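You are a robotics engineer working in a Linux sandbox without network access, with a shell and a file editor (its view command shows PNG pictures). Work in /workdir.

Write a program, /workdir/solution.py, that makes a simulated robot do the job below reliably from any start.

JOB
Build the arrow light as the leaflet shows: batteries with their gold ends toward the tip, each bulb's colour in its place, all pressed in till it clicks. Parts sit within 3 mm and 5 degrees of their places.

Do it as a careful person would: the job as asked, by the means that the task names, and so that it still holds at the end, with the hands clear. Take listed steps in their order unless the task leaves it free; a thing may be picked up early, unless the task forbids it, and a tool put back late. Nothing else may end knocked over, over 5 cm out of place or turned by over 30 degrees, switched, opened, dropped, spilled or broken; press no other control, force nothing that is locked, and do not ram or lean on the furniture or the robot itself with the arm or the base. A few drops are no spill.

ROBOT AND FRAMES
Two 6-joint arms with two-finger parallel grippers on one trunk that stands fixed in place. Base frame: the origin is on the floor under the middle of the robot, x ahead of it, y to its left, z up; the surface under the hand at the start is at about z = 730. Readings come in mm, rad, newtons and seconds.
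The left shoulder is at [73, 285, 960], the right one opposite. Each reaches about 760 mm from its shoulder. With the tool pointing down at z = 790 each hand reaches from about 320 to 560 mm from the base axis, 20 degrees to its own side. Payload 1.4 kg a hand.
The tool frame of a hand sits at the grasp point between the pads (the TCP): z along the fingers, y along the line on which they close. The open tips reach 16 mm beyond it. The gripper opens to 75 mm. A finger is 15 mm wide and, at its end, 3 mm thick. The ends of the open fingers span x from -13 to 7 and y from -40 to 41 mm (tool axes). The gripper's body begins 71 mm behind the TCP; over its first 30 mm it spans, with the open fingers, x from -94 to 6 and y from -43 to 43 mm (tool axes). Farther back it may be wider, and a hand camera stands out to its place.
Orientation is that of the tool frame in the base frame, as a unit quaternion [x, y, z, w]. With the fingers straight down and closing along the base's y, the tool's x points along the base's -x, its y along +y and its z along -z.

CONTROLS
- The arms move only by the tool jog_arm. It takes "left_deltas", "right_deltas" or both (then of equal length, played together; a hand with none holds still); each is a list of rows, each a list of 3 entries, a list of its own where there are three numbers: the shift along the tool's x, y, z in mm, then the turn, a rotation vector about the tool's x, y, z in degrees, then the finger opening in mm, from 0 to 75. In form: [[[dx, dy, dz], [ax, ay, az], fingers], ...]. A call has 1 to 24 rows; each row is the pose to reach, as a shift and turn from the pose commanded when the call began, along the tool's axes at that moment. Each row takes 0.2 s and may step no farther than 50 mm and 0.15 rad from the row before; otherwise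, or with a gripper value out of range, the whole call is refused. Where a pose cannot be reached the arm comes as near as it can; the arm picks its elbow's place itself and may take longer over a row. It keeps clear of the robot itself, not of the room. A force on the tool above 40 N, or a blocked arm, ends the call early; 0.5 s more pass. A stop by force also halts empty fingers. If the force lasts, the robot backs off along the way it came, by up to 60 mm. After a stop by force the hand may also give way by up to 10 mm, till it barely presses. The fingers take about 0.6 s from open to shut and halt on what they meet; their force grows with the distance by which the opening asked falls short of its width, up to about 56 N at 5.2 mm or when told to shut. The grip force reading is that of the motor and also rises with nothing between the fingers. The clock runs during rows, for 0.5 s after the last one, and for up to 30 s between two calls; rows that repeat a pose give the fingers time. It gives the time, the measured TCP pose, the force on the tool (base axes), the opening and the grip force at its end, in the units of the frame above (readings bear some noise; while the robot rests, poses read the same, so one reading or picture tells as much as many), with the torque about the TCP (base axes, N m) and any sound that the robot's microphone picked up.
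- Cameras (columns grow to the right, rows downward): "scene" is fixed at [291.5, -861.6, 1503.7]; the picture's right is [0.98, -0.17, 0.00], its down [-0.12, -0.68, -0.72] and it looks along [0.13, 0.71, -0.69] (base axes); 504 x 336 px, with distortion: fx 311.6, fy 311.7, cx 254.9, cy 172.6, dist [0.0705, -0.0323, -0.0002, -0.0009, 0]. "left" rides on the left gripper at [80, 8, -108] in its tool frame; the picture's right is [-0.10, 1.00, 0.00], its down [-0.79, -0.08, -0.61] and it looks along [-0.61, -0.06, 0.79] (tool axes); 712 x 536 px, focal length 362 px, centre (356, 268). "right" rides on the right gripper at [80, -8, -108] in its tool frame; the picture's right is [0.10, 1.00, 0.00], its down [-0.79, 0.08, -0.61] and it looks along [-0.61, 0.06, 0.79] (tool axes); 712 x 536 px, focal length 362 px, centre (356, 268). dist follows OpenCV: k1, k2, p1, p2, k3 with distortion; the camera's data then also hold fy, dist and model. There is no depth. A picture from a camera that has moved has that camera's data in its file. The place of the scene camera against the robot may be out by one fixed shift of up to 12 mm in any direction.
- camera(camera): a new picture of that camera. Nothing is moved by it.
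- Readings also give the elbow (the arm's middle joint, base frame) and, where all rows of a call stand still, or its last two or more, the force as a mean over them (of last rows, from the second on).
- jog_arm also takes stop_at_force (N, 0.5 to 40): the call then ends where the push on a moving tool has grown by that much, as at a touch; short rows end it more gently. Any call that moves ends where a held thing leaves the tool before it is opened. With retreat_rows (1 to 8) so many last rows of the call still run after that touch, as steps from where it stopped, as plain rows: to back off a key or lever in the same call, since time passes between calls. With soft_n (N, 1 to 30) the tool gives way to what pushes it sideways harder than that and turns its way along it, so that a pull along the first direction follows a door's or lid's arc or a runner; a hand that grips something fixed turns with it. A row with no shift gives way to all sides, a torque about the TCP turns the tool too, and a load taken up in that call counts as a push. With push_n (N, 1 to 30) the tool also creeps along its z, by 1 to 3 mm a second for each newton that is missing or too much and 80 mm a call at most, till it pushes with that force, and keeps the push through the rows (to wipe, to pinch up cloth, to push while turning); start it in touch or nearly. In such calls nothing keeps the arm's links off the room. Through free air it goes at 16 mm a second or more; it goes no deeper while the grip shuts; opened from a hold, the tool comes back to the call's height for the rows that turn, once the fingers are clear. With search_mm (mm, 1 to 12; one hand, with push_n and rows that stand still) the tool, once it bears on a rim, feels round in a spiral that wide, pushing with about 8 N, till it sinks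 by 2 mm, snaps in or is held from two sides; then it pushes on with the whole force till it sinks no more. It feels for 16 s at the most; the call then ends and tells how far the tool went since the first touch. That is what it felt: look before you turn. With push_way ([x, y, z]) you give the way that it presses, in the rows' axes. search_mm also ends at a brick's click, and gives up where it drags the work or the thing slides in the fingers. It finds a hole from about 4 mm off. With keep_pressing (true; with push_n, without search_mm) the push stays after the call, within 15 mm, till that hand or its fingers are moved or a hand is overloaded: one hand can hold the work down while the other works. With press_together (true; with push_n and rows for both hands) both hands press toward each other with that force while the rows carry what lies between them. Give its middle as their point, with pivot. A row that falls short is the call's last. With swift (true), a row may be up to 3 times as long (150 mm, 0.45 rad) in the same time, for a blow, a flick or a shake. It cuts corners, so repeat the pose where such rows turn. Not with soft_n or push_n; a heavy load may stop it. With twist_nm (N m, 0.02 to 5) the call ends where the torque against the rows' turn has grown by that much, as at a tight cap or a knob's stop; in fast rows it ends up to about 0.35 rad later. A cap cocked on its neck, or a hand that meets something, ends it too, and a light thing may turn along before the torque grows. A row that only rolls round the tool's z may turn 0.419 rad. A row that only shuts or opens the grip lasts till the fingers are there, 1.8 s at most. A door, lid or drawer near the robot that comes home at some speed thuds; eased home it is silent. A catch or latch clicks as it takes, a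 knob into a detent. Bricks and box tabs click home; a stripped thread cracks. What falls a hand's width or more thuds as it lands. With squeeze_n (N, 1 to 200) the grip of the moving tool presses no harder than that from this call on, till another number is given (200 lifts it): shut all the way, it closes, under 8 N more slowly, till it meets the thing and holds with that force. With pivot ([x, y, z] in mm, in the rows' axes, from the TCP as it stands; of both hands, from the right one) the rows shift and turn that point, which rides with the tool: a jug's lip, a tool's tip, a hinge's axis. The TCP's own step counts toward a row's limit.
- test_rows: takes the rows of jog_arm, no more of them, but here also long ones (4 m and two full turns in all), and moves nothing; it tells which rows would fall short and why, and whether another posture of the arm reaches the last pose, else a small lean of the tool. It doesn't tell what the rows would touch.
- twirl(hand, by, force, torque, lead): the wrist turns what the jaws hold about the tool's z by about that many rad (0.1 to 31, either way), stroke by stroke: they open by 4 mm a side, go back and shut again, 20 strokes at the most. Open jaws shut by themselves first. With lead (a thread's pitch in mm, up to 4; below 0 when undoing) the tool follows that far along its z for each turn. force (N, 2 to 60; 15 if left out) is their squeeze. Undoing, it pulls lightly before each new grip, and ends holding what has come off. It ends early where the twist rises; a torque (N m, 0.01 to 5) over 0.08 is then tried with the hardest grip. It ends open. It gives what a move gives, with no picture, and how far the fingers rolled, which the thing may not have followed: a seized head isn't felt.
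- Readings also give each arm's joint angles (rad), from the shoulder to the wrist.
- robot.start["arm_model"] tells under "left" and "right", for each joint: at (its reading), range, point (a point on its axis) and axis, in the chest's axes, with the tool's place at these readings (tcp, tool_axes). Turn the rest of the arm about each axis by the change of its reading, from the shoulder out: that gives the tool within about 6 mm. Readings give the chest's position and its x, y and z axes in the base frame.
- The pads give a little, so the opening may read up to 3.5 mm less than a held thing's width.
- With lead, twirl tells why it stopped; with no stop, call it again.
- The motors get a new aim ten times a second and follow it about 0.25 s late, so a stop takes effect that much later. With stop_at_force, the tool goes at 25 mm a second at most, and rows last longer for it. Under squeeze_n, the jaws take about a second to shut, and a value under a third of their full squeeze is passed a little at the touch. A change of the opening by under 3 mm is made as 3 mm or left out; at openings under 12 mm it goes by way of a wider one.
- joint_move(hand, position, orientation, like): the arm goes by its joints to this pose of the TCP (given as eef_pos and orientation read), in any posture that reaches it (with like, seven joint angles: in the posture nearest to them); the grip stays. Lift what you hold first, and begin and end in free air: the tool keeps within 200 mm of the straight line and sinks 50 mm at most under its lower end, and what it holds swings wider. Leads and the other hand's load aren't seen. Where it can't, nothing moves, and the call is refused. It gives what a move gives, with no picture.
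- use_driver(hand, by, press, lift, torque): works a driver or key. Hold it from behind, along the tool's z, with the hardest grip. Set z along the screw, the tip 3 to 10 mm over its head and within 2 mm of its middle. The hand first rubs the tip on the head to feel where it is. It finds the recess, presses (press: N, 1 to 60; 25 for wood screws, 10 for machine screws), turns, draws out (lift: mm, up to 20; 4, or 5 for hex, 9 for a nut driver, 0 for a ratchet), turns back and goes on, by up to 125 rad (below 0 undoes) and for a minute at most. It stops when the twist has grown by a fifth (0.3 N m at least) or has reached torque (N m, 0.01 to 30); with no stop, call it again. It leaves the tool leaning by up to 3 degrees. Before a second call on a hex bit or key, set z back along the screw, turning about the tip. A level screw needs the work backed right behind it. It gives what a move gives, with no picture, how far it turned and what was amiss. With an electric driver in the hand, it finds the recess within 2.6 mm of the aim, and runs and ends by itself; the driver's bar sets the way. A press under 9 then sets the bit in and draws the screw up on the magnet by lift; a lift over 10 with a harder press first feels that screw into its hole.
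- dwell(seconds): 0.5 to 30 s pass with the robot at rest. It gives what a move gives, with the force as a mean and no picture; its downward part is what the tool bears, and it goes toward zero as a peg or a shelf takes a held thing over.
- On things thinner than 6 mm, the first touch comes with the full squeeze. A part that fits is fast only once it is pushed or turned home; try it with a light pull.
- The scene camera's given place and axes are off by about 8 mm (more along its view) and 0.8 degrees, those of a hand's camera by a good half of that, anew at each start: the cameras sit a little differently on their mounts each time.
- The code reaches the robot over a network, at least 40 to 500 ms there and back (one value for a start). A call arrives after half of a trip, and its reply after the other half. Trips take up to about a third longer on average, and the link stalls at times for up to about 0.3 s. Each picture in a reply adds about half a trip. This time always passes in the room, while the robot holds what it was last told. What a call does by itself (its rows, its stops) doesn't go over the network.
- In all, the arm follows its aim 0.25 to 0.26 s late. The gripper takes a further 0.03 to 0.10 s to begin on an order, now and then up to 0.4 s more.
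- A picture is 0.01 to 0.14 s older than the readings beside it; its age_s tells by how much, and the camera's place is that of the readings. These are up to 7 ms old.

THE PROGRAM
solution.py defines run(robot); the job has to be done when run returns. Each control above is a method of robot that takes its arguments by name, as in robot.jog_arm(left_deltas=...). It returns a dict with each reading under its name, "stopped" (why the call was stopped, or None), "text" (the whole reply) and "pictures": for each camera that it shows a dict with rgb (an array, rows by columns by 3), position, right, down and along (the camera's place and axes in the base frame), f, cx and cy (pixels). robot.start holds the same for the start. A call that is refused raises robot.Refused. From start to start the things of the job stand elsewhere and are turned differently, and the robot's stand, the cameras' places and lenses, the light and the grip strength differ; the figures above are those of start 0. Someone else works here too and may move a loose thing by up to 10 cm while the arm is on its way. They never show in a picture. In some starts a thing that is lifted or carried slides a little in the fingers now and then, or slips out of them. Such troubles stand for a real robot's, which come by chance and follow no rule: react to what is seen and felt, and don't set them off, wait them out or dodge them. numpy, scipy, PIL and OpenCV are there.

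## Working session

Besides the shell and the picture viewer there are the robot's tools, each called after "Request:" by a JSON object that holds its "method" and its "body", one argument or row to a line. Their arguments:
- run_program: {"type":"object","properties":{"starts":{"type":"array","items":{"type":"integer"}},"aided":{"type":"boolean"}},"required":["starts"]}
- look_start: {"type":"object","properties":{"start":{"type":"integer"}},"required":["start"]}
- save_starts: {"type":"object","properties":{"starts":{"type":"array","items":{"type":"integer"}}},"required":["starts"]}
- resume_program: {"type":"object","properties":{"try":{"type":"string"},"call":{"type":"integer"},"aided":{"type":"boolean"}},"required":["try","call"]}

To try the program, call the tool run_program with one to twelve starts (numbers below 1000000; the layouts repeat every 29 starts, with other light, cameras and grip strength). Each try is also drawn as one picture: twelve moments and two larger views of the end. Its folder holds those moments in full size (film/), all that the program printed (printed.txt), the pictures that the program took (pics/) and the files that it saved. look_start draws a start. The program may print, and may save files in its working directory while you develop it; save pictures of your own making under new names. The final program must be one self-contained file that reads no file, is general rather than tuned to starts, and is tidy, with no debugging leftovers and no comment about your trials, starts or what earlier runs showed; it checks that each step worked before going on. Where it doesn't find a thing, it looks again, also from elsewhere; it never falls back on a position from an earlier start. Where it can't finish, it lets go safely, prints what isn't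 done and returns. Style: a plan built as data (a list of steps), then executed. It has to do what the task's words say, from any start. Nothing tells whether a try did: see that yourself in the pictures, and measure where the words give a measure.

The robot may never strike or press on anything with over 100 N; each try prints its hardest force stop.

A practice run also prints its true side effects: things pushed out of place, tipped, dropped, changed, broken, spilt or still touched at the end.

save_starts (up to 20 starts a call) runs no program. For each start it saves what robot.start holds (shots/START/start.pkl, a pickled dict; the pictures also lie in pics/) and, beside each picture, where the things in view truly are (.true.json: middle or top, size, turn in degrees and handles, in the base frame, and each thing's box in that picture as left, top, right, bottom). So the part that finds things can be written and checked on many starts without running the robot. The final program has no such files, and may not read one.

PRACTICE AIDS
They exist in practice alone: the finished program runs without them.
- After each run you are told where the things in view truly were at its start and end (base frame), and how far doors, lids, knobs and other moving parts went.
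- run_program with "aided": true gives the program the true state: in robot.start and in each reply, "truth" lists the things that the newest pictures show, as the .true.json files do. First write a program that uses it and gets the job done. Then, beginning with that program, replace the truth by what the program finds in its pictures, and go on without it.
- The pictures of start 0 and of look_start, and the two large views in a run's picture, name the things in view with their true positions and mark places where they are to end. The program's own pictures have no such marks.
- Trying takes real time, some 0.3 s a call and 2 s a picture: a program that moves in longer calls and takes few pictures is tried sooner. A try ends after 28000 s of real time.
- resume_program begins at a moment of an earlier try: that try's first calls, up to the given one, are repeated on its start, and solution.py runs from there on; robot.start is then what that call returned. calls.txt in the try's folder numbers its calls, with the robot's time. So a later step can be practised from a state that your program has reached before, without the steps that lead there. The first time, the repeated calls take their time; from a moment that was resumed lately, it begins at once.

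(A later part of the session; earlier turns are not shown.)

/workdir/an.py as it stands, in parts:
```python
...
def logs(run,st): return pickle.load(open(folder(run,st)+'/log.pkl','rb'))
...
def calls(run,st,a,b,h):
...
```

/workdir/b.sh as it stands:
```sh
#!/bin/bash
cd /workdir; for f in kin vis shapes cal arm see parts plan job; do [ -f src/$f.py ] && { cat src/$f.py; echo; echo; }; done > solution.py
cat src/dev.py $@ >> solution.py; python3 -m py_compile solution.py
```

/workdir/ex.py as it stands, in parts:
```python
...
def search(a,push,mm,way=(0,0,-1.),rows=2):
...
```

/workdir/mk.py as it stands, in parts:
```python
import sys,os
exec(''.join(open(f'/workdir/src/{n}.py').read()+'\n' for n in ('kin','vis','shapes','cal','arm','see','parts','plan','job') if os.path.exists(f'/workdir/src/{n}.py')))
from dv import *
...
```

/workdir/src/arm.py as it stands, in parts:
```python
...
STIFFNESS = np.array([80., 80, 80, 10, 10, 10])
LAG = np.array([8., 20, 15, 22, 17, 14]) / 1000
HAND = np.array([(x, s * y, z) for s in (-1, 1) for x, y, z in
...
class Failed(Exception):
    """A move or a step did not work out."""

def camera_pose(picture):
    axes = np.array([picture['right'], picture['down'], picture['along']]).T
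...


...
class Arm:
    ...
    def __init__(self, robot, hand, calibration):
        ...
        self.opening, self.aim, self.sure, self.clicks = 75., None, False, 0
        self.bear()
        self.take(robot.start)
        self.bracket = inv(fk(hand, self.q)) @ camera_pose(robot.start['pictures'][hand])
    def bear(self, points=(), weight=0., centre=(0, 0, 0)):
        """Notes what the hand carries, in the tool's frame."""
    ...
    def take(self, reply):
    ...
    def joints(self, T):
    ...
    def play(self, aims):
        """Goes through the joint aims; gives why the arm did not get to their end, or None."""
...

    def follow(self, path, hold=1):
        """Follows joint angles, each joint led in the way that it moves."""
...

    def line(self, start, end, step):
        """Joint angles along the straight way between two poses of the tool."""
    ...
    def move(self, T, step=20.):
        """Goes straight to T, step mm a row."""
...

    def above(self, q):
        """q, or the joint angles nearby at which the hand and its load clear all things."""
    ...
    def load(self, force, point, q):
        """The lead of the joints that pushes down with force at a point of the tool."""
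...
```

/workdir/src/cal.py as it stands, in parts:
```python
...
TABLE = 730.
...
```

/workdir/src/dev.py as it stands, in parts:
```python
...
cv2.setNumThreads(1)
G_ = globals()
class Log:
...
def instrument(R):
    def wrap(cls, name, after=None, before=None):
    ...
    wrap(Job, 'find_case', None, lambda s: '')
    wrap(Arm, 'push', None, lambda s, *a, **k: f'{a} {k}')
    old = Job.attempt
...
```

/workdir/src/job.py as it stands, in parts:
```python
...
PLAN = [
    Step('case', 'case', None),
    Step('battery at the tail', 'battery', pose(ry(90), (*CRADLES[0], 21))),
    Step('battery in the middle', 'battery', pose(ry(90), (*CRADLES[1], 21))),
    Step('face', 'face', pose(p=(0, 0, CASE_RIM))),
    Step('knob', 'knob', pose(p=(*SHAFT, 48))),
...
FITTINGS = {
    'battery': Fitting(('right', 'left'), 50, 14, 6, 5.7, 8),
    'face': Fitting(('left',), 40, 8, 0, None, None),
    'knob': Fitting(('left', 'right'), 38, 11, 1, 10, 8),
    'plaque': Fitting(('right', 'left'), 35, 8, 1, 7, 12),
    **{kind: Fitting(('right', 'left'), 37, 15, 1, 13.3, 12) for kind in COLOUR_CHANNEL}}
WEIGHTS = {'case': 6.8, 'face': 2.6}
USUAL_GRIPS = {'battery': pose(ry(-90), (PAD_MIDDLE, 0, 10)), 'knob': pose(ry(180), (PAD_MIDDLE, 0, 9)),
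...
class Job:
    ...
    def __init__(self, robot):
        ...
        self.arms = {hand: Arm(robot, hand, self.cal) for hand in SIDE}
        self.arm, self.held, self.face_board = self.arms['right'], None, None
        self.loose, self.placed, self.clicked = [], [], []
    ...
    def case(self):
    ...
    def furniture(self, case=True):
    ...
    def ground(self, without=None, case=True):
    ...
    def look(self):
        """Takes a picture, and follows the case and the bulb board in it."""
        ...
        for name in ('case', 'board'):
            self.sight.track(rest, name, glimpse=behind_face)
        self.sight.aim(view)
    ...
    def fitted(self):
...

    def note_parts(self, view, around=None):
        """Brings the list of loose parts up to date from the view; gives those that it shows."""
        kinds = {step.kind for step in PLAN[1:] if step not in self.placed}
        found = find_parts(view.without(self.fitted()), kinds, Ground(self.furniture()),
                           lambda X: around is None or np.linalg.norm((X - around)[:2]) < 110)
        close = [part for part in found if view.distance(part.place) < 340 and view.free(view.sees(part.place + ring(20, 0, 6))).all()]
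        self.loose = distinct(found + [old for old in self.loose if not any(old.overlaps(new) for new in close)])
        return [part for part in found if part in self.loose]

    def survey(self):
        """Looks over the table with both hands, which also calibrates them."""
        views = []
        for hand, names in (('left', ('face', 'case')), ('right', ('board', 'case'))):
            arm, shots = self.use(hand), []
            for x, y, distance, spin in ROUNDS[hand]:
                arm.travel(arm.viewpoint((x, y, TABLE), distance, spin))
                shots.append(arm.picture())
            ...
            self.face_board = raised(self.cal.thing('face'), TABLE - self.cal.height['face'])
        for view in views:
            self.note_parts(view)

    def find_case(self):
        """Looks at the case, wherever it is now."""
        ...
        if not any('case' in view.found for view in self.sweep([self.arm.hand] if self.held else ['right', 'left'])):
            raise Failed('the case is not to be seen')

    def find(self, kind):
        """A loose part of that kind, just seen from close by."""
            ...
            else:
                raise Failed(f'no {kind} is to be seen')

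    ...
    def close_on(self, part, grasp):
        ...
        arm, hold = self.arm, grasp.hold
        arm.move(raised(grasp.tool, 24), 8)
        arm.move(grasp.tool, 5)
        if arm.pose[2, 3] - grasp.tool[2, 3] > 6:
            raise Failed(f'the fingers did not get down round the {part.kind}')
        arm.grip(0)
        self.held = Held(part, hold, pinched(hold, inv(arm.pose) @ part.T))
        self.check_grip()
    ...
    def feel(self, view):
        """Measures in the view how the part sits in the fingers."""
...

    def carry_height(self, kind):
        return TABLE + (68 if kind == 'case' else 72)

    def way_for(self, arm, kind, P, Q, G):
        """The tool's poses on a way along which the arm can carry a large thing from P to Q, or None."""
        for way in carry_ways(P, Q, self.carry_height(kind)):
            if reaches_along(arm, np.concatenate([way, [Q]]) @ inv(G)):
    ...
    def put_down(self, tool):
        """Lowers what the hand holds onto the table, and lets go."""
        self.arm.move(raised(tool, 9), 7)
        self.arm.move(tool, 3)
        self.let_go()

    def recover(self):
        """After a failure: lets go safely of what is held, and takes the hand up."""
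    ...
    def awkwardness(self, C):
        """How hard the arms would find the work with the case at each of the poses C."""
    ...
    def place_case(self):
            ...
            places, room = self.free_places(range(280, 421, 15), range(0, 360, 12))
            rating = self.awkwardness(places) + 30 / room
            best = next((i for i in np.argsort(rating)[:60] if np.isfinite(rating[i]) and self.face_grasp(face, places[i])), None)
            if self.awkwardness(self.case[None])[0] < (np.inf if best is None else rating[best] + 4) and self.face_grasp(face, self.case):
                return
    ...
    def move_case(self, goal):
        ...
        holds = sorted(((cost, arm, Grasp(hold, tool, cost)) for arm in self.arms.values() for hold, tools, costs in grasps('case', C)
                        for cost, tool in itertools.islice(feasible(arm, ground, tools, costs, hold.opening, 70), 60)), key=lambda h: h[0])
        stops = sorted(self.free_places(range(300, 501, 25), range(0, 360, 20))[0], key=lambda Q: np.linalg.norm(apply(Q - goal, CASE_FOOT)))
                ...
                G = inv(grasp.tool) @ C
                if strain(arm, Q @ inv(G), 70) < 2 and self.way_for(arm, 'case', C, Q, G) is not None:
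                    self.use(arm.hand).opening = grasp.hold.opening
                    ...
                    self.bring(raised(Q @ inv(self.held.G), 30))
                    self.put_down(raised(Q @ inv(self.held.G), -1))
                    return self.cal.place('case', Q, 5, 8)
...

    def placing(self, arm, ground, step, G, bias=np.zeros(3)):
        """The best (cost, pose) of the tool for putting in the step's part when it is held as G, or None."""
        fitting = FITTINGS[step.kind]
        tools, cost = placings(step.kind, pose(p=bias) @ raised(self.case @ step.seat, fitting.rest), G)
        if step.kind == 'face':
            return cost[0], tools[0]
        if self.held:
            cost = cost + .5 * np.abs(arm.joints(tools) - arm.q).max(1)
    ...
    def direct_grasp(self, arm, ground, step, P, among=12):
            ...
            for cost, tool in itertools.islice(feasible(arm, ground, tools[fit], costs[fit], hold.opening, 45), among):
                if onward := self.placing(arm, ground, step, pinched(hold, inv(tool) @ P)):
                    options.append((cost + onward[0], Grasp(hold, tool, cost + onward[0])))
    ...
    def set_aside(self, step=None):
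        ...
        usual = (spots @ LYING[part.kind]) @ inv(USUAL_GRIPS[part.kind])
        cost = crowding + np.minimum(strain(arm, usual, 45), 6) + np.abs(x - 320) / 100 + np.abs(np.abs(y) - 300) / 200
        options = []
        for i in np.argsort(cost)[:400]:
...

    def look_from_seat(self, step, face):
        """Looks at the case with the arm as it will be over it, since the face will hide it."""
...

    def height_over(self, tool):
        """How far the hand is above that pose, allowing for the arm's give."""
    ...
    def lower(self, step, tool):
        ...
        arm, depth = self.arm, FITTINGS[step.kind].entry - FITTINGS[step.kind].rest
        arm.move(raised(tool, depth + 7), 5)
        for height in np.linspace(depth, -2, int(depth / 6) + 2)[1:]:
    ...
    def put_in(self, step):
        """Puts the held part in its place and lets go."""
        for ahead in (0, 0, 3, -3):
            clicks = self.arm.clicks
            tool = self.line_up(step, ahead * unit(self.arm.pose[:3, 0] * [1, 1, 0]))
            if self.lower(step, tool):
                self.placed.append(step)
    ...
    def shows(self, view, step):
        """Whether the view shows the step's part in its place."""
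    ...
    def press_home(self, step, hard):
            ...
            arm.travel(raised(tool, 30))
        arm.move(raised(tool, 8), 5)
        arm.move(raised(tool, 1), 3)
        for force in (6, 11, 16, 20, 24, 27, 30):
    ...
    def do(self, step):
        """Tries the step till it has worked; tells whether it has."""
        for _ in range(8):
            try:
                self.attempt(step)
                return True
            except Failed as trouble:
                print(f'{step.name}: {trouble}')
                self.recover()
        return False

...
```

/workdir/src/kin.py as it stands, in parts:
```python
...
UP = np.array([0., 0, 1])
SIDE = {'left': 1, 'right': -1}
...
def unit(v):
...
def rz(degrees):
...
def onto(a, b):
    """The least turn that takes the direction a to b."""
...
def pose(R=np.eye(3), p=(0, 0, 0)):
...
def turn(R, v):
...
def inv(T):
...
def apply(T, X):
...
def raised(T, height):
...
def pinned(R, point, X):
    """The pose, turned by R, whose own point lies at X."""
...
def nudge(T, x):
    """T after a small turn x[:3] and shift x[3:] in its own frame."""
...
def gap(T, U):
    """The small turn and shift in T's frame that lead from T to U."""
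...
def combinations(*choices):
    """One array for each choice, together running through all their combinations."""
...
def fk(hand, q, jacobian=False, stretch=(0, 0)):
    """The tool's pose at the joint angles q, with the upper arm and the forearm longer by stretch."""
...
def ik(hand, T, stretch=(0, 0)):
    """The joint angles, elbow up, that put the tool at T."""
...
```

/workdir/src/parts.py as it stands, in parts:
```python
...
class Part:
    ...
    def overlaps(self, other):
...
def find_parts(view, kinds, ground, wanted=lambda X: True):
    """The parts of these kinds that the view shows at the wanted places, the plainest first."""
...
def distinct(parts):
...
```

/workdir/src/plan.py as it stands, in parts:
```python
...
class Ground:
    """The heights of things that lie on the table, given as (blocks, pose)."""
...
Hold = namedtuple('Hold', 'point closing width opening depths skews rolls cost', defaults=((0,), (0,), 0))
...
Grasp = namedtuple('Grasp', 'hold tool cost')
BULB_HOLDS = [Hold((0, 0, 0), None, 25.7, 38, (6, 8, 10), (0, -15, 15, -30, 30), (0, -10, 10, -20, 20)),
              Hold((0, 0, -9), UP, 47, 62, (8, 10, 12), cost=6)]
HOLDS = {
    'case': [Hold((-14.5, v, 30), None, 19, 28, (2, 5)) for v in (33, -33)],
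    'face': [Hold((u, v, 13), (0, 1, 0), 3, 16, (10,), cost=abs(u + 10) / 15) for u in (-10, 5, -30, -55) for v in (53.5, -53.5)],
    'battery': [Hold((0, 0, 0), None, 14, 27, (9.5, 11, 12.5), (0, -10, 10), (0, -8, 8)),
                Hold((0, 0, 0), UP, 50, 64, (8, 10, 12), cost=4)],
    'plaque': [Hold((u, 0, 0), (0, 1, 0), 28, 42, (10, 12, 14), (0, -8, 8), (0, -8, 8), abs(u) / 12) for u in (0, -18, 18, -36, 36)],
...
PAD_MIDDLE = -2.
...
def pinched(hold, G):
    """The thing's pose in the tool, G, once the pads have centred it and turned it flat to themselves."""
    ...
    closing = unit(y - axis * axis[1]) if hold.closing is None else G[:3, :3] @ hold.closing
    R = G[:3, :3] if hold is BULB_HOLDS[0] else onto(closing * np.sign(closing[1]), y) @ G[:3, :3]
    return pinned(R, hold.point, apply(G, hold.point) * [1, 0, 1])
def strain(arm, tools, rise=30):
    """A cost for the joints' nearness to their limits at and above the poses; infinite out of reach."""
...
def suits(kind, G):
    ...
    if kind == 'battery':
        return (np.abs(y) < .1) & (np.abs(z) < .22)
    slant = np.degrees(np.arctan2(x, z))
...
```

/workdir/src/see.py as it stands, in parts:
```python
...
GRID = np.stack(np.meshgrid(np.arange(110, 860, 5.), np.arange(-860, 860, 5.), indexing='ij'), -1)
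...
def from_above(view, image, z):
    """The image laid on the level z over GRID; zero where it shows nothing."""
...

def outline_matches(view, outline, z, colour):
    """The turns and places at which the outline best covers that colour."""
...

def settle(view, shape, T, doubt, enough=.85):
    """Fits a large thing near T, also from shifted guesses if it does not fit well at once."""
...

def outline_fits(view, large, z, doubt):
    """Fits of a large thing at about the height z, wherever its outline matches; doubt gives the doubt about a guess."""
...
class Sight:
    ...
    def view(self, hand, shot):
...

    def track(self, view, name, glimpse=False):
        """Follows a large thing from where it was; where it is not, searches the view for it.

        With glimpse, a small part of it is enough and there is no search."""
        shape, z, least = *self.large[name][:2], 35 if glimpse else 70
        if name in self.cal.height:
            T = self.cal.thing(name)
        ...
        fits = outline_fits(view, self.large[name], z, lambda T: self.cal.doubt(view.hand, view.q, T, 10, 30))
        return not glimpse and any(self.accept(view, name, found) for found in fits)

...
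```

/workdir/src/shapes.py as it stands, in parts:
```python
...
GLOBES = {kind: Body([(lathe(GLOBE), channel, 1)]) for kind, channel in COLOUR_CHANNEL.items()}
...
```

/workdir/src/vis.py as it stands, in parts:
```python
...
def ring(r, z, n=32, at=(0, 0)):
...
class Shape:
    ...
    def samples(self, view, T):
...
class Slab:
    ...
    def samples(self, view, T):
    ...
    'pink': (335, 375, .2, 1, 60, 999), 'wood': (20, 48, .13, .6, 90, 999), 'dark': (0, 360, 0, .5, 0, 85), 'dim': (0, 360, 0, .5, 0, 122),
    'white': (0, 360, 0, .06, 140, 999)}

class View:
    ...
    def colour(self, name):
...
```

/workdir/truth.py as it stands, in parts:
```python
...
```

View /workdir/v/a.png

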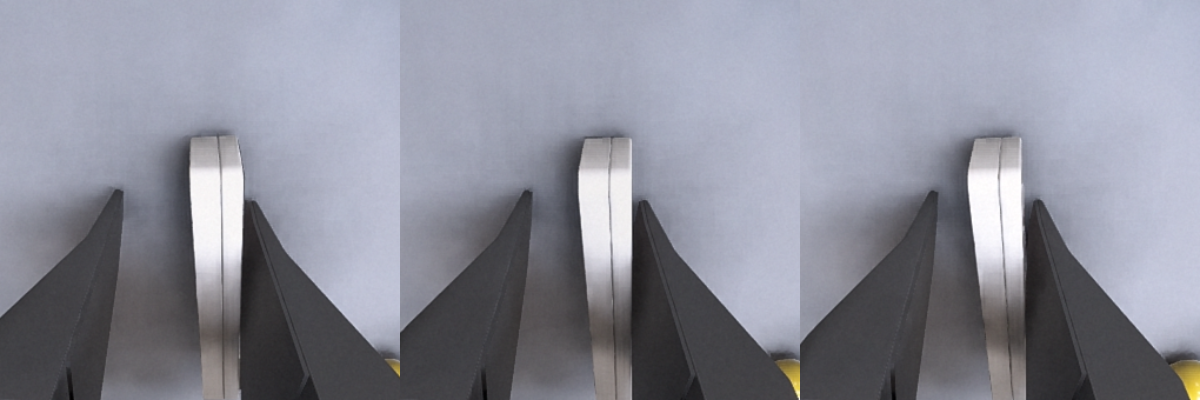

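```bash
cd /workdir; cat > t20.py <<'E'
exec(open('/workdir/an.py').read())
def seq(run,st):
    aim={};q0={}
    for n,name,k,r in logs(run,st)[0]:
        if name=='camera': continue
        Q={h:ik(h,pose(Rot.from_quat(r[h+'_orientation']).as_matrix(),r[h+'_eef_pos'])) for h in SIDE}
        if name=='joint_move':
            h=k['hand'];aim={h:np.delete(k['like'],2)};prev=None
        elif name=='jog_arm':
            h='left' if 'left_deltas' in k else 'right'
            if h in aim and not r['stopped'] and 'push_n' not in k and 'out of reach' not in r['text']:
                row=k[h+'_deltas'][-1];aim[h]=ik(h,nudge(fk(h,aim[h]),np.r_[np.radians(row[1]),row[0]]))
            else: aim.pop(h,None)
        if h in aim and h in q0: yield n,name,h,aim[h],Q[h],q0[h],np.array(r[h+'_ft_force']),r[h+'_gripper_width']
        q0=Q
if __name__=='__main__':
    for n,name,h,a,q,q0,F,w in seq(27,0):
        if 364<n<373: print(n,name,(a-q)*1000,(q-q0)*1000,F)
    for st in (0,2,7,10):
      for hand in SIDE:
        D=[(a-q,q-q0,fk(h,q)[:3,3]-[60,300*SIDE[h],0]) for n,name,h,a,q,q0,F,w in seq(27,st) if h==hand and name=='jog_arm' and np.linalg.norm(F)<3 and np.abs(q-q0).max()<.3]
        if len(D)<10: continue
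        E,M,P=map(np.array,zip(*D));r=np.hypot(P[:,0],P[:,1])
        print(st,hand,len(D))
        for j in range(6):
            o=''
            for sg in (1,-1):
                for lo,hi in ((0,330),(330,480),(480,900)):
                    m=(sg*M[:,j]>.004)&(r>lo)&(r<=hi)
                    o+=f' {1000*np.median(E[m,j]):5.0f}±{1000*np.std(E[m,j]):2.0f}' if m.sum()>2 else '         '
                o+=' |'
            print('  ',j,o)
E
python3 t20.py
```

```text
366 joint_move [-11.    11.58  13.03 -22.29  -8.51  72.57] [-223.33   18.44    6.5   -28.93    2.73 1593.33] [-0.3  1.4  1. ]
367 jog_arm [ -9.26  14.12   7.07 -21.55 -16.71  12.18] [  -9.74  164.33  112.67 -261.32   -8.8    74.39] [0.5 0.5 1.1]
368 joint_move [ -4.48  14.45   5.05 -14.07 -14.1   11.09] [-4.78 -0.33  2.01 -7.47 -2.61  1.09] [-0.6  0.1  1. ]
370 jog_arm [ -9.01  10.76  17.11 -27.98  16.51 -12.46] [ -13.72   88.69   34.12 -120.44    8.13  -18.46] [-0.5  1.3  0.9]
371 jog_arm [ -0.92  17.25  11.94 -26.17   5.01   1.32] [  -0.1   111.41   29.82 -144.36   -5.5     0.22] [ 0.5 -0.3  0.6]
372 jog_arm [ -1.94  17.14   8.24 -16.7    4.59   0.24] [ 1.02  0.1   3.7  -9.47  0.42  1.07] [-0.3  0.4  4.6]
0 left 40
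   0               5± 2          |             -6± 1          |
   1              22± 5          |            -38± 6          |
   2               8± 6          |            -25±10   -18±15 |
   3              21± 9          |            -21± 7          |
   4                             |            -23±11          |
   5               8± 2          |            -12± 1          |
0 right 66
   0      5± 4                   |    -9± 3   -10± 4    -4± 2 |
   1     17± 3    28± 4    26±10 |   -21±18   -32±21   -29±13 |
   2     11± 3    10± 6    12± 7 |    -9±13   -15±13   -17±11 |
   3     15±16    23±20    23±15 |   -26± 4   -24± 3   -22±12 |
   4     16± 2    18± 2          |   -12± 7   -18± 2   -18± 2 |
   5     10± 6    12± 3    13± 2 |   -12± 5   -10± 2          |
2 left 24
   0               7± 2          |             -8± 3          |
   1              24± 4          |            -35± 4          |
   2              12± 5          |            -25± 4          |
   3              23±14          |            -19± 4          |
   4              17± 2          |            -17± 3          |
   5              12± 3          |            -13± 2          |
2 right 253
   0      7± 2     5± 2     9± 2 |    -8± 2    -7± 2    -6± 2 |
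   1     16± 3    24± 3    30± 5 |   -24±13   -34±13   -42± 5 |
   2     11± 3    15± 4    11± 7 |   -14±10   -19±10   -21±10 |
   3     22±15    20±12    23± 7 |   -23± 5   -23± 5   -20± 7 |
   4     14± 2    16±10    16± 2 |   -17± 2   -17± 6   -15±10 |
   5     14± 7    15± 4    14± 1 |   -15± 4   -15± 5   -14± 1 |
7 left 27
   0      8± 3                   |             -3± 4          |
   1              28±11          |   -27± 3   -29± 6          |
   2     10± 6     8± 7          |                            |
   3     23± 6    26± 4          |            -20±10          |
   4     18± 2    18± 1          |   -17± 1                   |
   5              13± 5          |   -13± 2                   |
7 right 10
   0                             |             -0± 4    -3± 2 |
   1              31± 2    27± 5 |                            |
   2                             |            -20± 2   -10± 9 |
   3                             |            -19± 4   -17± 3 |
   4              13± 1          |                     -17± 2 |
   5                       10± 4 |            -12± 1          |
```

```bash
cd /workdir; python3 - <<'E'
exec(open('t20.py').read().split("if __name__")[0])
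for st in (2,10):
    calls(27,st,53,66,'left')
    for n,name,h,a,q,q0,F,w in seq(27,st):
        if 55<n<64: print('    ',n,((a-q)*1000).round().astype(int),((q-q0)*1000).round().astype(int))
E
```

```text
53 jog_arm 7 121.8 [443.3  54.1 790. ] lean4 roll0 yaw-1 F [0.6, 0.3, 1.5] w 27.6  
54 jog_arm 8 124.2 [440.9  53.3 764.3] lean3 roll0 yaw-1 F [-1.4, -0.3, 1.2] w 27.6  
55 jog_arm 4 126.1 [440.9  54.5 763.9] lean3 roll0 yaw-0 F [0.1, -0.7, 4.9] w 18.9  
56 jog_arm 11 129.2 [434.8  58.7 783.9] lean1 roll2 yaw-1 F [0.1, 0.3, -12.8] w 18.9  
57 jog_arm 9 131.8 [428.5  61.6 810.2] lean1 roll2 yaw-1 F [3.8, -3.0, -11.6] w 18.6  
58 jog_arm 13 135.2 [335.2 -13.6 814.1] lean6 roll3 yaw49 F [2.7, -1.5, -10.8] w 18.6  
59 jog_arm 5 137.1 [337.2 -21.4 801.6] lean4 roll1 yaw50 F [-2.5, -1.8, -3.6] w 18.3  
60 joint_move 0 138.1 [337.1 -21.5 801.5] lean4 roll1 yaw50 F [-2.3, -2.0, -4.0] w 18.3  
61 jog_arm 7 140.3 [337.4 -22.1 777.2] lean5 roll1 yaw49 F [-2.0, -2.6, -5.5] w 18.3  
62 jog_arm 8 142.7 [337.8 -22.8 770.6] lean4 roll0 yaw49 F [-0.8, -3.5, -3.3] w 18.3  
63 jog_arm 4 145.0 [337.  -23.2 771.1] lean4 roll0 yaw49 F [-0.2, -0.2, -0.6] w 26.4  
64 jog_arm 8 147.4 [333.4 -20.2 803.3] lean4 roll2 yaw49 F [-0.1, 0.7, -1.2] w 26.4  
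65 jog_arm 7 149.6 [378.   45.1 918.1] lean-15 roll-8 yaw44 F [1.9, -1.7, 0.1] w 26.4  
66 joint_move 0 150.6 [376.3  44.6 918.4] lean-15 roll-8 yaw44 F [1.4, -0.5, -0.6] w 26.4  
     56 [  -1 -105  -55   36    4  -10] [ -1 -15 -49 108   0  -8]
     57 [  -1 -104  -18   32    4   -1] [  2 -74  31  39   0   2]
     58 [  3 -92 -12  45   7  18] [ 246 -200  338  -70   61 1124]
     59 [-12   4  -2 -20   1   9] [ -1   5  47 -98 -28   9]
     60 [-12   4  -2 -19   1   9] [0 0 0 0 0 0]
     61 [-17  -4   4 -19  23 -12] [  5  50  17 -65  12  -7]
     62 [-17   4   2 -18   8   1] [  0  11  10 -27  -2   1]
     63 [-19   6   1 -19   8   0] [ 2 -2  1  1  0  0]
53 jog_arm 7 105.9 [529.  -41.1 783.4] lean33 roll0 yaw0 F [-2.3, 1.3, 1.2] w 28.3  
54 jog_arm 9 108.3 [528.  -41.4 757.1] lean33 roll0 yaw0 F [-0.8, 0.1, 0.8] w 28.3  
55 jog_arm 4 109.9 [527.7 -39.5 757. ] lean33 roll1 yaw0 F [-0.4, -0.2, 4.5] w 18.8  
56 jog_arm 11 112.7 [519.5 -35.1 767.6] lean30 roll2 yaw-0 F [-0.2, 0.2, -10.1] w 18.8  
57 jog_arm 10 115.3 [507.  -27.2 791.5] lean29 roll3 yaw-1 F [4.2, -3.0, -10.8] w 18.8  
58 jog_arm 24 120.7 [441.6  -1.3 821.8] lean35 roll-5 yaw-108 F [-4.9, 2.0, -11.5] w 18.6  
59 jog_arm 4 122.2 [441.9 -12.1 830.3] lean37 roll-3 yaw-125 F [-2.2, 1.5, -9.5] w 18.6  
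60 jog_arm 7 124.2 [446.2 -12.8 803.9] lean37 roll-2 yaw-125 F [1.7, 1.6, -5.1] w 18.2  
61 joint_move 0 125.0 [446.2 -12.7 803.8] lean37 roll-2 yaw-125 F [2.3, 1.8, -4.6] w 18.2  
62 jog_arm 7 127.0 [446.5 -15.6 787.6] lean38 roll-2 yaw-126 F [2.9, 2.3, -3.6] w 18.1  
63 jog_arm 11 129.8 [445.7 -13.2 771.6] lean38 roll-2 yaw-125 F [2.0, 1.9, -3.4] w 18.1  
64 jog_arm 4 131.4 [440.3 -21.6 773.8] lean39 roll-2 yaw-126 F [0.0, 0.5, -0.1] w 26.0  
65 jog_arm 8 133.6 [435.7 -17.7 801.2] lean40 roll-4 yaw-124 F [-0.6, -0.5, -1.9] w 26.0  
66 jog_arm 12 136.6 [355.2 -22.  915.6] lean-14 roll6 yaw-132 F [1.8, -2.3, 0.1] w 26.0  
     56 [  -1 -118  -63  -37   25    8] [ -1 -12 -35  97 -13  11]
     57 [   9 -125  -23  -66   67   -1] [  3 -89  71  42   0   0]
     58 [   6  -19  -74   31 -111  -25] [ -153  -104    80   377  -979 -1989]
     59 [  7 -29 -23  26 -74 -10] [  18  192 -397  366   -5 -331]
     60 [  7   0  -3   9 -96   8] [  -7   -2  110 -133  -12   11]
     61 [  7  -3   1   6 -94   9] [-1  2 -3  3 -2 -1]
     62 [ 15   7   1   1 -79 -13] [  0  18  32 -56 -15  -6]
     63 [ 16   0 -10  13 -54  -4] [  0  21  21 -34   9   5]
```

```bash
cd /workdir; cat > ed.py <<'E'
def sub(f,a,b,n=1):
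    f='/workdir/src/'+f+'.py';s=open(f).read(); assert s.count(a)>=1,(f,a); assert n==0 or s.count(a)==n,(f,a,s.count(a)); open(f,'w').write(s.replace(a,b))
def cut(f,a,b,new):
    f='/workdir/src/'+f+'.py';s=open(f).read(); assert s.count(a)==1,(f,a,s.count(a)); i=s.index(a); j=s.index(b,i+1); open(f,'w').write(s[:i]+new+s[j:])
E
python3 - <<'E'
exec(open('/workdir/ed.py').read())
# ---- arm
sub('arm',"LAG = np.array([8., 20, 15, 22, 17, 14]) / 1000","LAG = np.array([7.5, 20, 14, 23, 16.5, 13]) / 1000")
sub('arm',"        self.bear()\n        self.take(robot.start)","        self.trim = np.array([np.zeros(6), np.zeros(6), [0, -.009, -.005, 0, 0, 0]])\n        self.bear()\n        self.take(robot.start)")
cut('arm','    def follow(self','    def line(self','''    def lead(self, q, way):
        """How far each joint's aim has to be ahead of q as it moves that way (1, -1 or 0); friction grows with the load."""
        sag, lag = self.sag(q), LAG.copy()
        lag[1] *= np.linalg.norm(fk(self.hand, q)[:2, 3] - [60, 300 * SIDE[self.hand]]) / 350
        return sag + way * (lag + .55 * np.abs(sag)) + self.trim[way, range(6)]

    def follow(self, path, hold=1):
        """Follows joint angles, each joint led in the way that it moves."""
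        aims, last, way = [], self.q, np.zeros(6, int)
        for q in path:
            moving = np.abs(q - last) > .0015
            way, last = np.where(moving, np.sign(q - last), way).astype(int), np.where(moving, q, last)
            aims.append(q + self.lead(q, way))
        return self.play(aims + aims[-1:] * hold)

''')
sub('arm','''    def above(self, q):''','''    def reach(self, T, step):
        """Goes straight to T and makes up for a miss, learning from it, unless the hand bears on something."""
        for _ in range(3):
            start = self.q
            self.move(T, step)
            if self.force[2] > 3.5:
                return
            moved = np.where(np.abs(self.q - start) > .003, np.sign(self.q - start), 0).astype(int)
            self.trim[moved, range(6)] += .7 * np.clip(self.joints(T) - self.q, -.015, .015) * np.abs(moved)
            self.trim = np.clip(self.trim, -.016, .016)
            if np.linalg.norm((self.pose - T)[:3, 3]) < 2 + self.burden[0] / 3:
                return

    def above(self, q):''')
# ---- wide tracking
cut('see','def settle(','def outline_fits','''def shifted_guesses(view, shape, T):
    """The few places within 16 mm of T at which the view best bears out the thing's edges."""
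    P, normal, signed, channel = shape.samples(view, inv(view.camera) @ T)
    if len(P) < 20:
        return []
    guesses, scores = pose(p=combinations(range(-16, 17, 4), range(-16, 17, 4), [0]).T) @ T, []
    reach = max(3, round(2.4 * view.f / view.distance(T[:3, 3])))
    for guess in guesses:
        strength = view.edges(view.sees(apply(guess, P)), normal, signed, channel, reach)[1]
        scores.append(np.minimum(strength / 14, 1).sum())
    return guesses[np.argsort(scores)[-3:]]


def settle(view, shape, T, doubt, enough=.85):
    """Fits a large thing near T, also from shifted guesses if it does not fit well at once."""
    def attempt(guess):
        return fit([(view, view.camera)], shape, guess, doubt, (8, 6, 5, 4, 3, 3, 2, 2))

    best = attempt(T)
    if best[1] < enough:
        best = max([best] + [attempt(guess) for guess in shifted_guesses(view, shape, T)], key=lambda f: f[1])
    for shift in 3.5 * np.vstack([np.eye(3), -np.eye(3)]):
        if .25 < best[1] < enough:
            best = max(best, attempt(nudge(best[0], np.r_[0, 0, 0, shift])), key=lambda f: f[1])
    return best


''')
sub('see','''    def track(self, view, name, glimpse=False):
        """Follows a large thing from where it was; where it is not, searches the view for it.

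        With glimpse, a small part of it is enough and there is no search."""
        shape, z, least = *self.large[name][:2], 35 if glimpse else 70
''','''    def track(self, view, name, least=70):
        """Follows a large thing by at least so many edge samples; where it is not, searches the view for it."""
        shape, z = self.large[name][:2]
''')
sub('see',"return not glimpse and any(","return any(")
sub('job',"self.sight.track(rest, name, glimpse=behind_face)","self.sight.track(rest, name, 35 if behind_face else 70)")
# ---- bare table
sub('vis',"    'white': (0, 360, 0, .06, 140, 999)}","    'white': (0, 360, 0, .06, 140, 999), 'table': (200, 260, .045, .22, 100, 999)}")
sub('see','''def outline_matches(''','''def bare_table(views):
    """Over GRID: how far it is to the nearest place that the views do not show as bare table."""
    votes = sum(from_above(view, view.colour('table') - .4, TABLE) for view in views)
    bare = cv2.morphologyEx((votes > 0).astype(np.uint8), cv2.MORPH_CLOSE, np.ones((3, 3), np.uint8))
    return 5 * cv2.distanceTransform(np.pad(bare, 1), cv2.DIST_L2, 5)[1:-1, 1:-1]


def outline_matches(''')
# ---- holds
sub('plan',"""    'case': [Hold((-14.5, v, 30), None, 19, 28, (2, 5)) for v in (33, -33)],""","""    'case': [Hold((-14.5, v, 26), (0, 1, 0), 31.5, 41, (2, 5)) for v in (39.25, -39.25)],""")
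sub('plan',"""    'battery': [Hold((0, 0, 0), None, 14, 27, (9.5, 11, 12.5), (0, -10, 10), (0, -8, 8)),
                Hold((0, 0, 0), UP, 50, 64, (8, 10, 12), cost=4)],""","""    'battery': [Hold((0, 0, u), None, 14, opening, (9.5, 11, 12.5), (0, -10, 10), (0, -8, 8), abs(u) / 3 + (27 - opening) / 1.5)
                for opening in (27, 21) for u in (0, -14, 14)] + [Hold((0, 0, 0), UP, 50, 64, (8, 10, 12), cost=4)],""")
sub('plan',"(0, -15, 15, -30, 30), (0, -10, 10, -20, 20)),\n","(0, -15, 15, -30, 30), (0, -10, 10, -20, 20)),\n              Hold((0, 0, 0), None, 25.7, 32, (6, 8, 10), (0, -15, 15, -30, 30, -45, 45), (0, -10, 10, -20, 20), 4),\n")
sub('plan',"R = G[:3, :3] if hold is BULB_HOLDS[0] else onto(","R = G[:3, :3] if hold in BULB_HOLDS[:2] else onto(")
E
grep -n "hold in BULB" -B6 -A3 src/plan.py
```

```text
84-
85-
86-def pinched(hold, G):
87-    """The thing's pose in the tool, G, once the pads have centred it and turned it flat to themselves."""
88-    y, axis = np.array([0., 1, 0]), G[:3, 2]
89-    closing = unit(y - axis * axis[1]) if hold.closing is None else G[:3, :3] @ hold.closing
90:    R = G[:3, :3] if hold in BULB_HOLDS[:2] else onto(closing * np.sign(closing[1]), y) @ G[:3, :3]
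91-    return pinned(R, hold.point, apply(G, hold.point) * [1, 0, 1])
92-
93-
```

```bash
cd /workdir; python3 - <<'E'
exec(open('/workdir/ed.py').read())
sub('plan',"def pinched(hold, G):","def pinched(kind, hold, G):")
sub('plan',"if hold in BULB_HOLDS[:2] else","if kind in GLOBES and hold.closing is None else")
sub('plan',"        return (np.abs(y) < .1) & (np.abs(z) < .22)","        return (np.abs(y) < .1) & (np.abs(z) < .22) & (np.abs(G[..., 0, 3] - PAD_MIDDLE) < 6)")
sub('job',"pinched(hold, inv(arm.pose) @ part.T)","pinched(part.kind, hold, inv(arm.pose) @ part.T)")
sub('job',"pinched(hold, inv(tool) @ P)","pinched(step.kind, hold, inv(tool) @ P)")
sub('job',"self.arm, self.held, self.face_board = self.arms['right'], None, None","self.arm, self.held, self.face_board, self.bare = self.arms['right'], None, None, None")
cut('job','    def note_parts(','    def survey(','''    def note_parts(self, view, around=None):
        """Brings the list of loose parts up to date from the view, or its part round a place; gives those that it shows."""
        def wanted(X, radius=110):
            return around is None or np.linalg.norm((X - around)[:2]) < radius

        def in_full_view(part):
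            return view.distance(part.place) < 340 and view.free(view.sees(part.place + ring(20, 0, 6))).all()

        view = view.without(self.fitted())
        found = find_parts(view, {step.kind for step in PLAN[1:] if step not in self.placed}, Ground(self.furniture()), wanted)
        gone = [old for old in self.loose if any(old.overlaps(new) and in_full_view(new) for new in found)
                or (around is not None and wanted(old.place, 85) and in_full_view(old))]
        self.loose = distinct(found + [old for old in self.loose if old not in gone])
        return [part for part in found if part in self.loose]

''')
sub('job',"""        for view in views:
            self.note_parts(view)
""","""        self.bare = bare_table(views)
        for view in views:
            self.note_parts(view)
""")
sub('job',"""        arm.move(raised(grasp.tool, 24), 8)
        arm.move(grasp.tool, 5)
        if arm.pose[2, 3] - grasp.tool[2, 3] > 6:""","""        arm.reach(raised(grasp.tool, 24), 8)
        arm.reach(grasp.tool, 5)
        if self.height_over(grasp.tool) > 6.5:""")
cut('job','    def carry_height(','    def way_for(','')
sub('job',"self.carry_height(kind)","TABLE + CARRY_HEIGHTS[kind]")
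sub('job',"WEIGHTS = {'case': 6.8, 'face': 2.6}","WEIGHTS = {'case': 7.4, 'face': 2.6}\nCARRY_HEIGHTS = {'case': 92, 'face': 78}")
sub('job',"""        self.arm.move(raised(tool, 9), 7)
        self.arm.move(tool, 3)
""","""        self.arm.reach(raised(tool, 10), 7)
        self.arm.move(tool, 3)
""")
sub('job',"""            rating = self.awkwardness(places) + 30 / room
""","""            rating = self.awkwardness(places) + 30 / room + 2 * (1 - places[:, :3, 0] @ self.case[:3, 0])
""")
sub('job',"rating[best] + 4)","rating[best] + 5)")
sub('job',"self.put_down(raised(Q @ inv(self.held.G), -1))","self.put_down(raised(Q @ inv(self.held.G), -3))")
sub('job',"hold.opening, 70), 60))","hold.opening, 90), 60))")
sub('job',"strain(arm, Q @ inv(G), 70) < 2","strain(arm, Q @ inv(G), 90) < 2")
sub('job',"""        cost = crowding + np.minimum(strain(arm, usual, 45), 6) + np.abs(x - 320) / 100 + np.abs(np.abs(y) - 300) / 200
""","""        bare = self.bare[tuple(np.round((np.c_[x, y] - GRID[0, 0]) / 5).astype(int).T)]
        cost = crowding + np.minimum(strain(arm, usual, 45), 6) + np.abs(x - 330) / 100 + np.abs(np.abs(y) - 300) / 200
        cost += np.maximum(80 - bare, 0) ** 2 / 200
""")
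sub('job',"""            if step.kind == 'face':
                self.look_from_seat(step, part)
""","")
cut('job','    def look_from_seat(','    def height_over(','''    def look_past_face(self, tool):
        """Looks at the case from beside that pose of the tool, since the face hides it from there."""
        across = unit(turn(tool[:3, :3], self.held.G[:3, 3] * [0, 1, 0]) * [1, 1, 0])
        for beside in pose(p=np.outer((95, 65, -60), across) + 25 * UP) @ tool:
            if np.isfinite(strain(self.arm, beside)) and self.way_for(self.arm, 'face', self.arm.pose @ self.held.G, beside @ self.held.G, self.held.G) is not None:
                self.bring(beside)
                if 'case' in self.look().found:
                    return
        self.find_case()

    def line_up(self, step, ahead, twist):
        """Hovers over the part's place till case and part are seen as expected; gives the tool's pose at rest.

        The aim is off by ahead along the fingers' breadth and by twist degrees."""
        fitting, last = FITTINGS[step.kind], None
        for looks in range(6):
            best = self.placing(self.arm, self.ground(), step, self.held.G)
            if best is None:
                raise Failed(f'the {step.kind} cannot go in as it is held')
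            tool = best[1]
            if last is not None and np.linalg.norm(gap(last, tool) * [40, 40, 40, 1, 1, 1]) < 8:
                point = self.held.G[:3, 3]
                return pinned(rz(twist) @ tool[:3, :3], point, apply(tool, point) + ahead * unit(tool[:3, 0] * [1, 1, 0]))
            if step.kind == 'face' and looks == 0:
                self.look_past_face(raised(tool, fitting.hover))
                continue
            last = tool
            self.bring(raised(tool, fitting.hover - fitting.rest))
            view = self.look()
            self.feel(view)
            if 'case' not in view.found and step.kind != 'face':
                self.find_case()
                last = None
        raise Failed(f'the {step.kind} does not line up')

''')
sub('job',"    def placing(self, arm, ground, step, G, bias=np.zeros(3)):","    def placing(self, arm, ground, step, G):")
sub('job',"pose(p=bias) @ raised(self.case @ step.seat, fitting.rest)","raised(self.case @ step.seat, fitting.rest)")
sub('job',"        arm.move(raised(tool, depth + 7), 5)","        arm.reach(raised(tool, depth + 7), 5)")
sub('job',"""        for ahead in (0, 0, 3, -3):
            clicks = self.arm.clicks
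            tool = self.line_up(step, ahead * unit(self.arm.pose[:3, 0] * [1, 1, 0]))
""","""        for ahead, twist in ((0, 0), (0, .7), (0, -.7), (3, 0), (-3, 0)):
            clicks = self.arm.clicks
            tool = self.line_up(step, ahead, twist)
""")
sub('job',"""        arm.move(raised(tool, 8), 5)
        arm.move(raised(tool, 1), 3)""","""        arm.reach(raised(tool, 9), 5)
        arm.move(raised(tool, 1), 3)""")
E
./b.sh; OMP_NUM_THREADS=1 timeout 570 python3 t11.py
```

```text
0 n14 t0 (418,-65,-168) r (400,-60,120) awk 0 t2
1 n14 t0 (501,-14,-90) l (370,0,-48) awk 2 t2
2 n14 t0 (477,39,-86) l (370,0,-48) awk 2 t2
3 n14 t0 (509,31,-22) l (370,0,-36) awk 2 t2
4 n14 t0 (476,-109,0) r (355,-80,48) awk 2 t1
5 n14 t0 (445,3,171) l (400,-20,120) awk 2 t2
6 n14 t0 (462,-81,-10) r (370,-0,-36) awk 2 t1
7 n14 t0 (500,180,-90) l (310,20,84) awk 7 t1
8 n14 t0 (413,-64,161) r (415,-60,120) awk 0 t2
9 n14 t0 (474,-51,-1) r (370,0,-36) awk 2 t1
10 n14 t0 (556,-63,-91) r (370,0,-48) awk 2 t2
11 n14 t0 (501,-8,179) r (325,0,132) awk 2 t2
12 n14 t0 (500,81,-90) l (370,40,-36) awk 5 t1
13 n13 t0 (433,-44,15) r (355,-80,48) awk 2 t2
14 n14 t0 (547,41,-88) l (370,20,-36) awk 3 t1
15 n14 t0 (492,-15,1) r (370,0,-36) awk 2 t2
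16 n14 t0 (450,-10,-4) r (370,0,-36) awk 2 t2
17 n14 t0 (415,78,-5) l (370,0,-36) awk 2 t2
18 n14 t0 (458,29,173) r (325,0,132) awk 2 t2
19 n13 t0 (458,-17,-176) r (400,-20,120) awk 2 t1
20 n14 t0 (451,9,-178) l (325,20,132) awk 2 t2
21 n14 t0 (482,10,-173) l (400,-60,120) awk 0 t3
22 n14 t0 (462,-9,168) r (340,20,132) awk 2 t2
23 n14 t0 (462,93,-159) l (325,0,132) awk 2 t2
24 n14 t0 (463,-56,162) r (415,-80,120) awk 0 t2
25 n14 t0 (452,-113,-8) r (355,-100,48) awk 2 t1
26 n14 t0 (511,41,-89) l (370,20,-36) awk 3 t2
27 n13 t0 (414,63,8) l (355,-80,48) awk 2 t2
28 n14 t0 (500,30,-90) l (370,0,-36) awk 2 t1
```

```bash
cd /workdir; python3 - <<'E'
exec(open('/workdir/ed.py').read())
sub('arm','''def camera_pose(''','''class Lost(Failed):
    """A thing was not found anywhere on the table."""


def camera_pose(''')
sub('job',"""            raise Failed('the case is not to be seen')

    def find(""","""            raise Lost('the case is not to be seen')

    def find(""")
sub('job',"raise Failed(f'no {kind} is to be seen')","raise Lost(f'no {kind} is to be seen')")
sub('job',"""        for _ in range(8):
            try:
                self.attempt(step)
                return True
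            except Failed as trouble:
                print(f'{step.name}: {trouble}')
                self.recover()
""","""        patience = 10
        while patience > 0:
            try:
                self.attempt(step)
                return True
            except Failed as trouble:
                print(f'{step.name}: {trouble}')
                patience -= 5 if isinstance(trouble, Lost) else 1
                self.recover()
""")
sub('dev',"G_ = globals()","G_ = globals()")
sub('dev',"    wrap(Arm, 'push',","    wrap(Arm, 'reach', lambda s, r, T, st: f'{(s.pose - T)[:3, 3]} F{s.force[2]:.1f}')\n    wrap(Arm, 'push',")
E
./b.sh; cat > sm.py <<'E'
import sys,glob,re
run=int(sys.argv[1])
for d in sorted(glob.glob(f'/workdir/runs/{run:03d}_*'),key=lambda d:int(d.split('start')[-1])):
    L=open(d+'/trace.txt').read().split('\n');step=''
    print('##',d.split('/')[-1],open(d+'/printed.txt').read().strip().split('\n')[-1][:100],'| aside',sum('set_aside' in l and 's1000' in l for l in L),'search',sum('search_mm' in l for l in L),'lowerfail',sum('lower False' in l for l in L),'noclick',sum('clicked False' in l for l in L),'findcase',sum('find_case' in l for l in L))
    for l in L:
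        if '=====' in l: step=l.split()[3]
        if 'FAILED' in l or 'Error' in l or ('#' in l and not any(w in l for w in ('snap','sank and bears','blocked','out of reach'))): print('   ',step,re.sub(r"\['attempt.*, ('[^']*', '[^']*')\]",r'\1',l)[:150])
E
```

```text
(no output)
```

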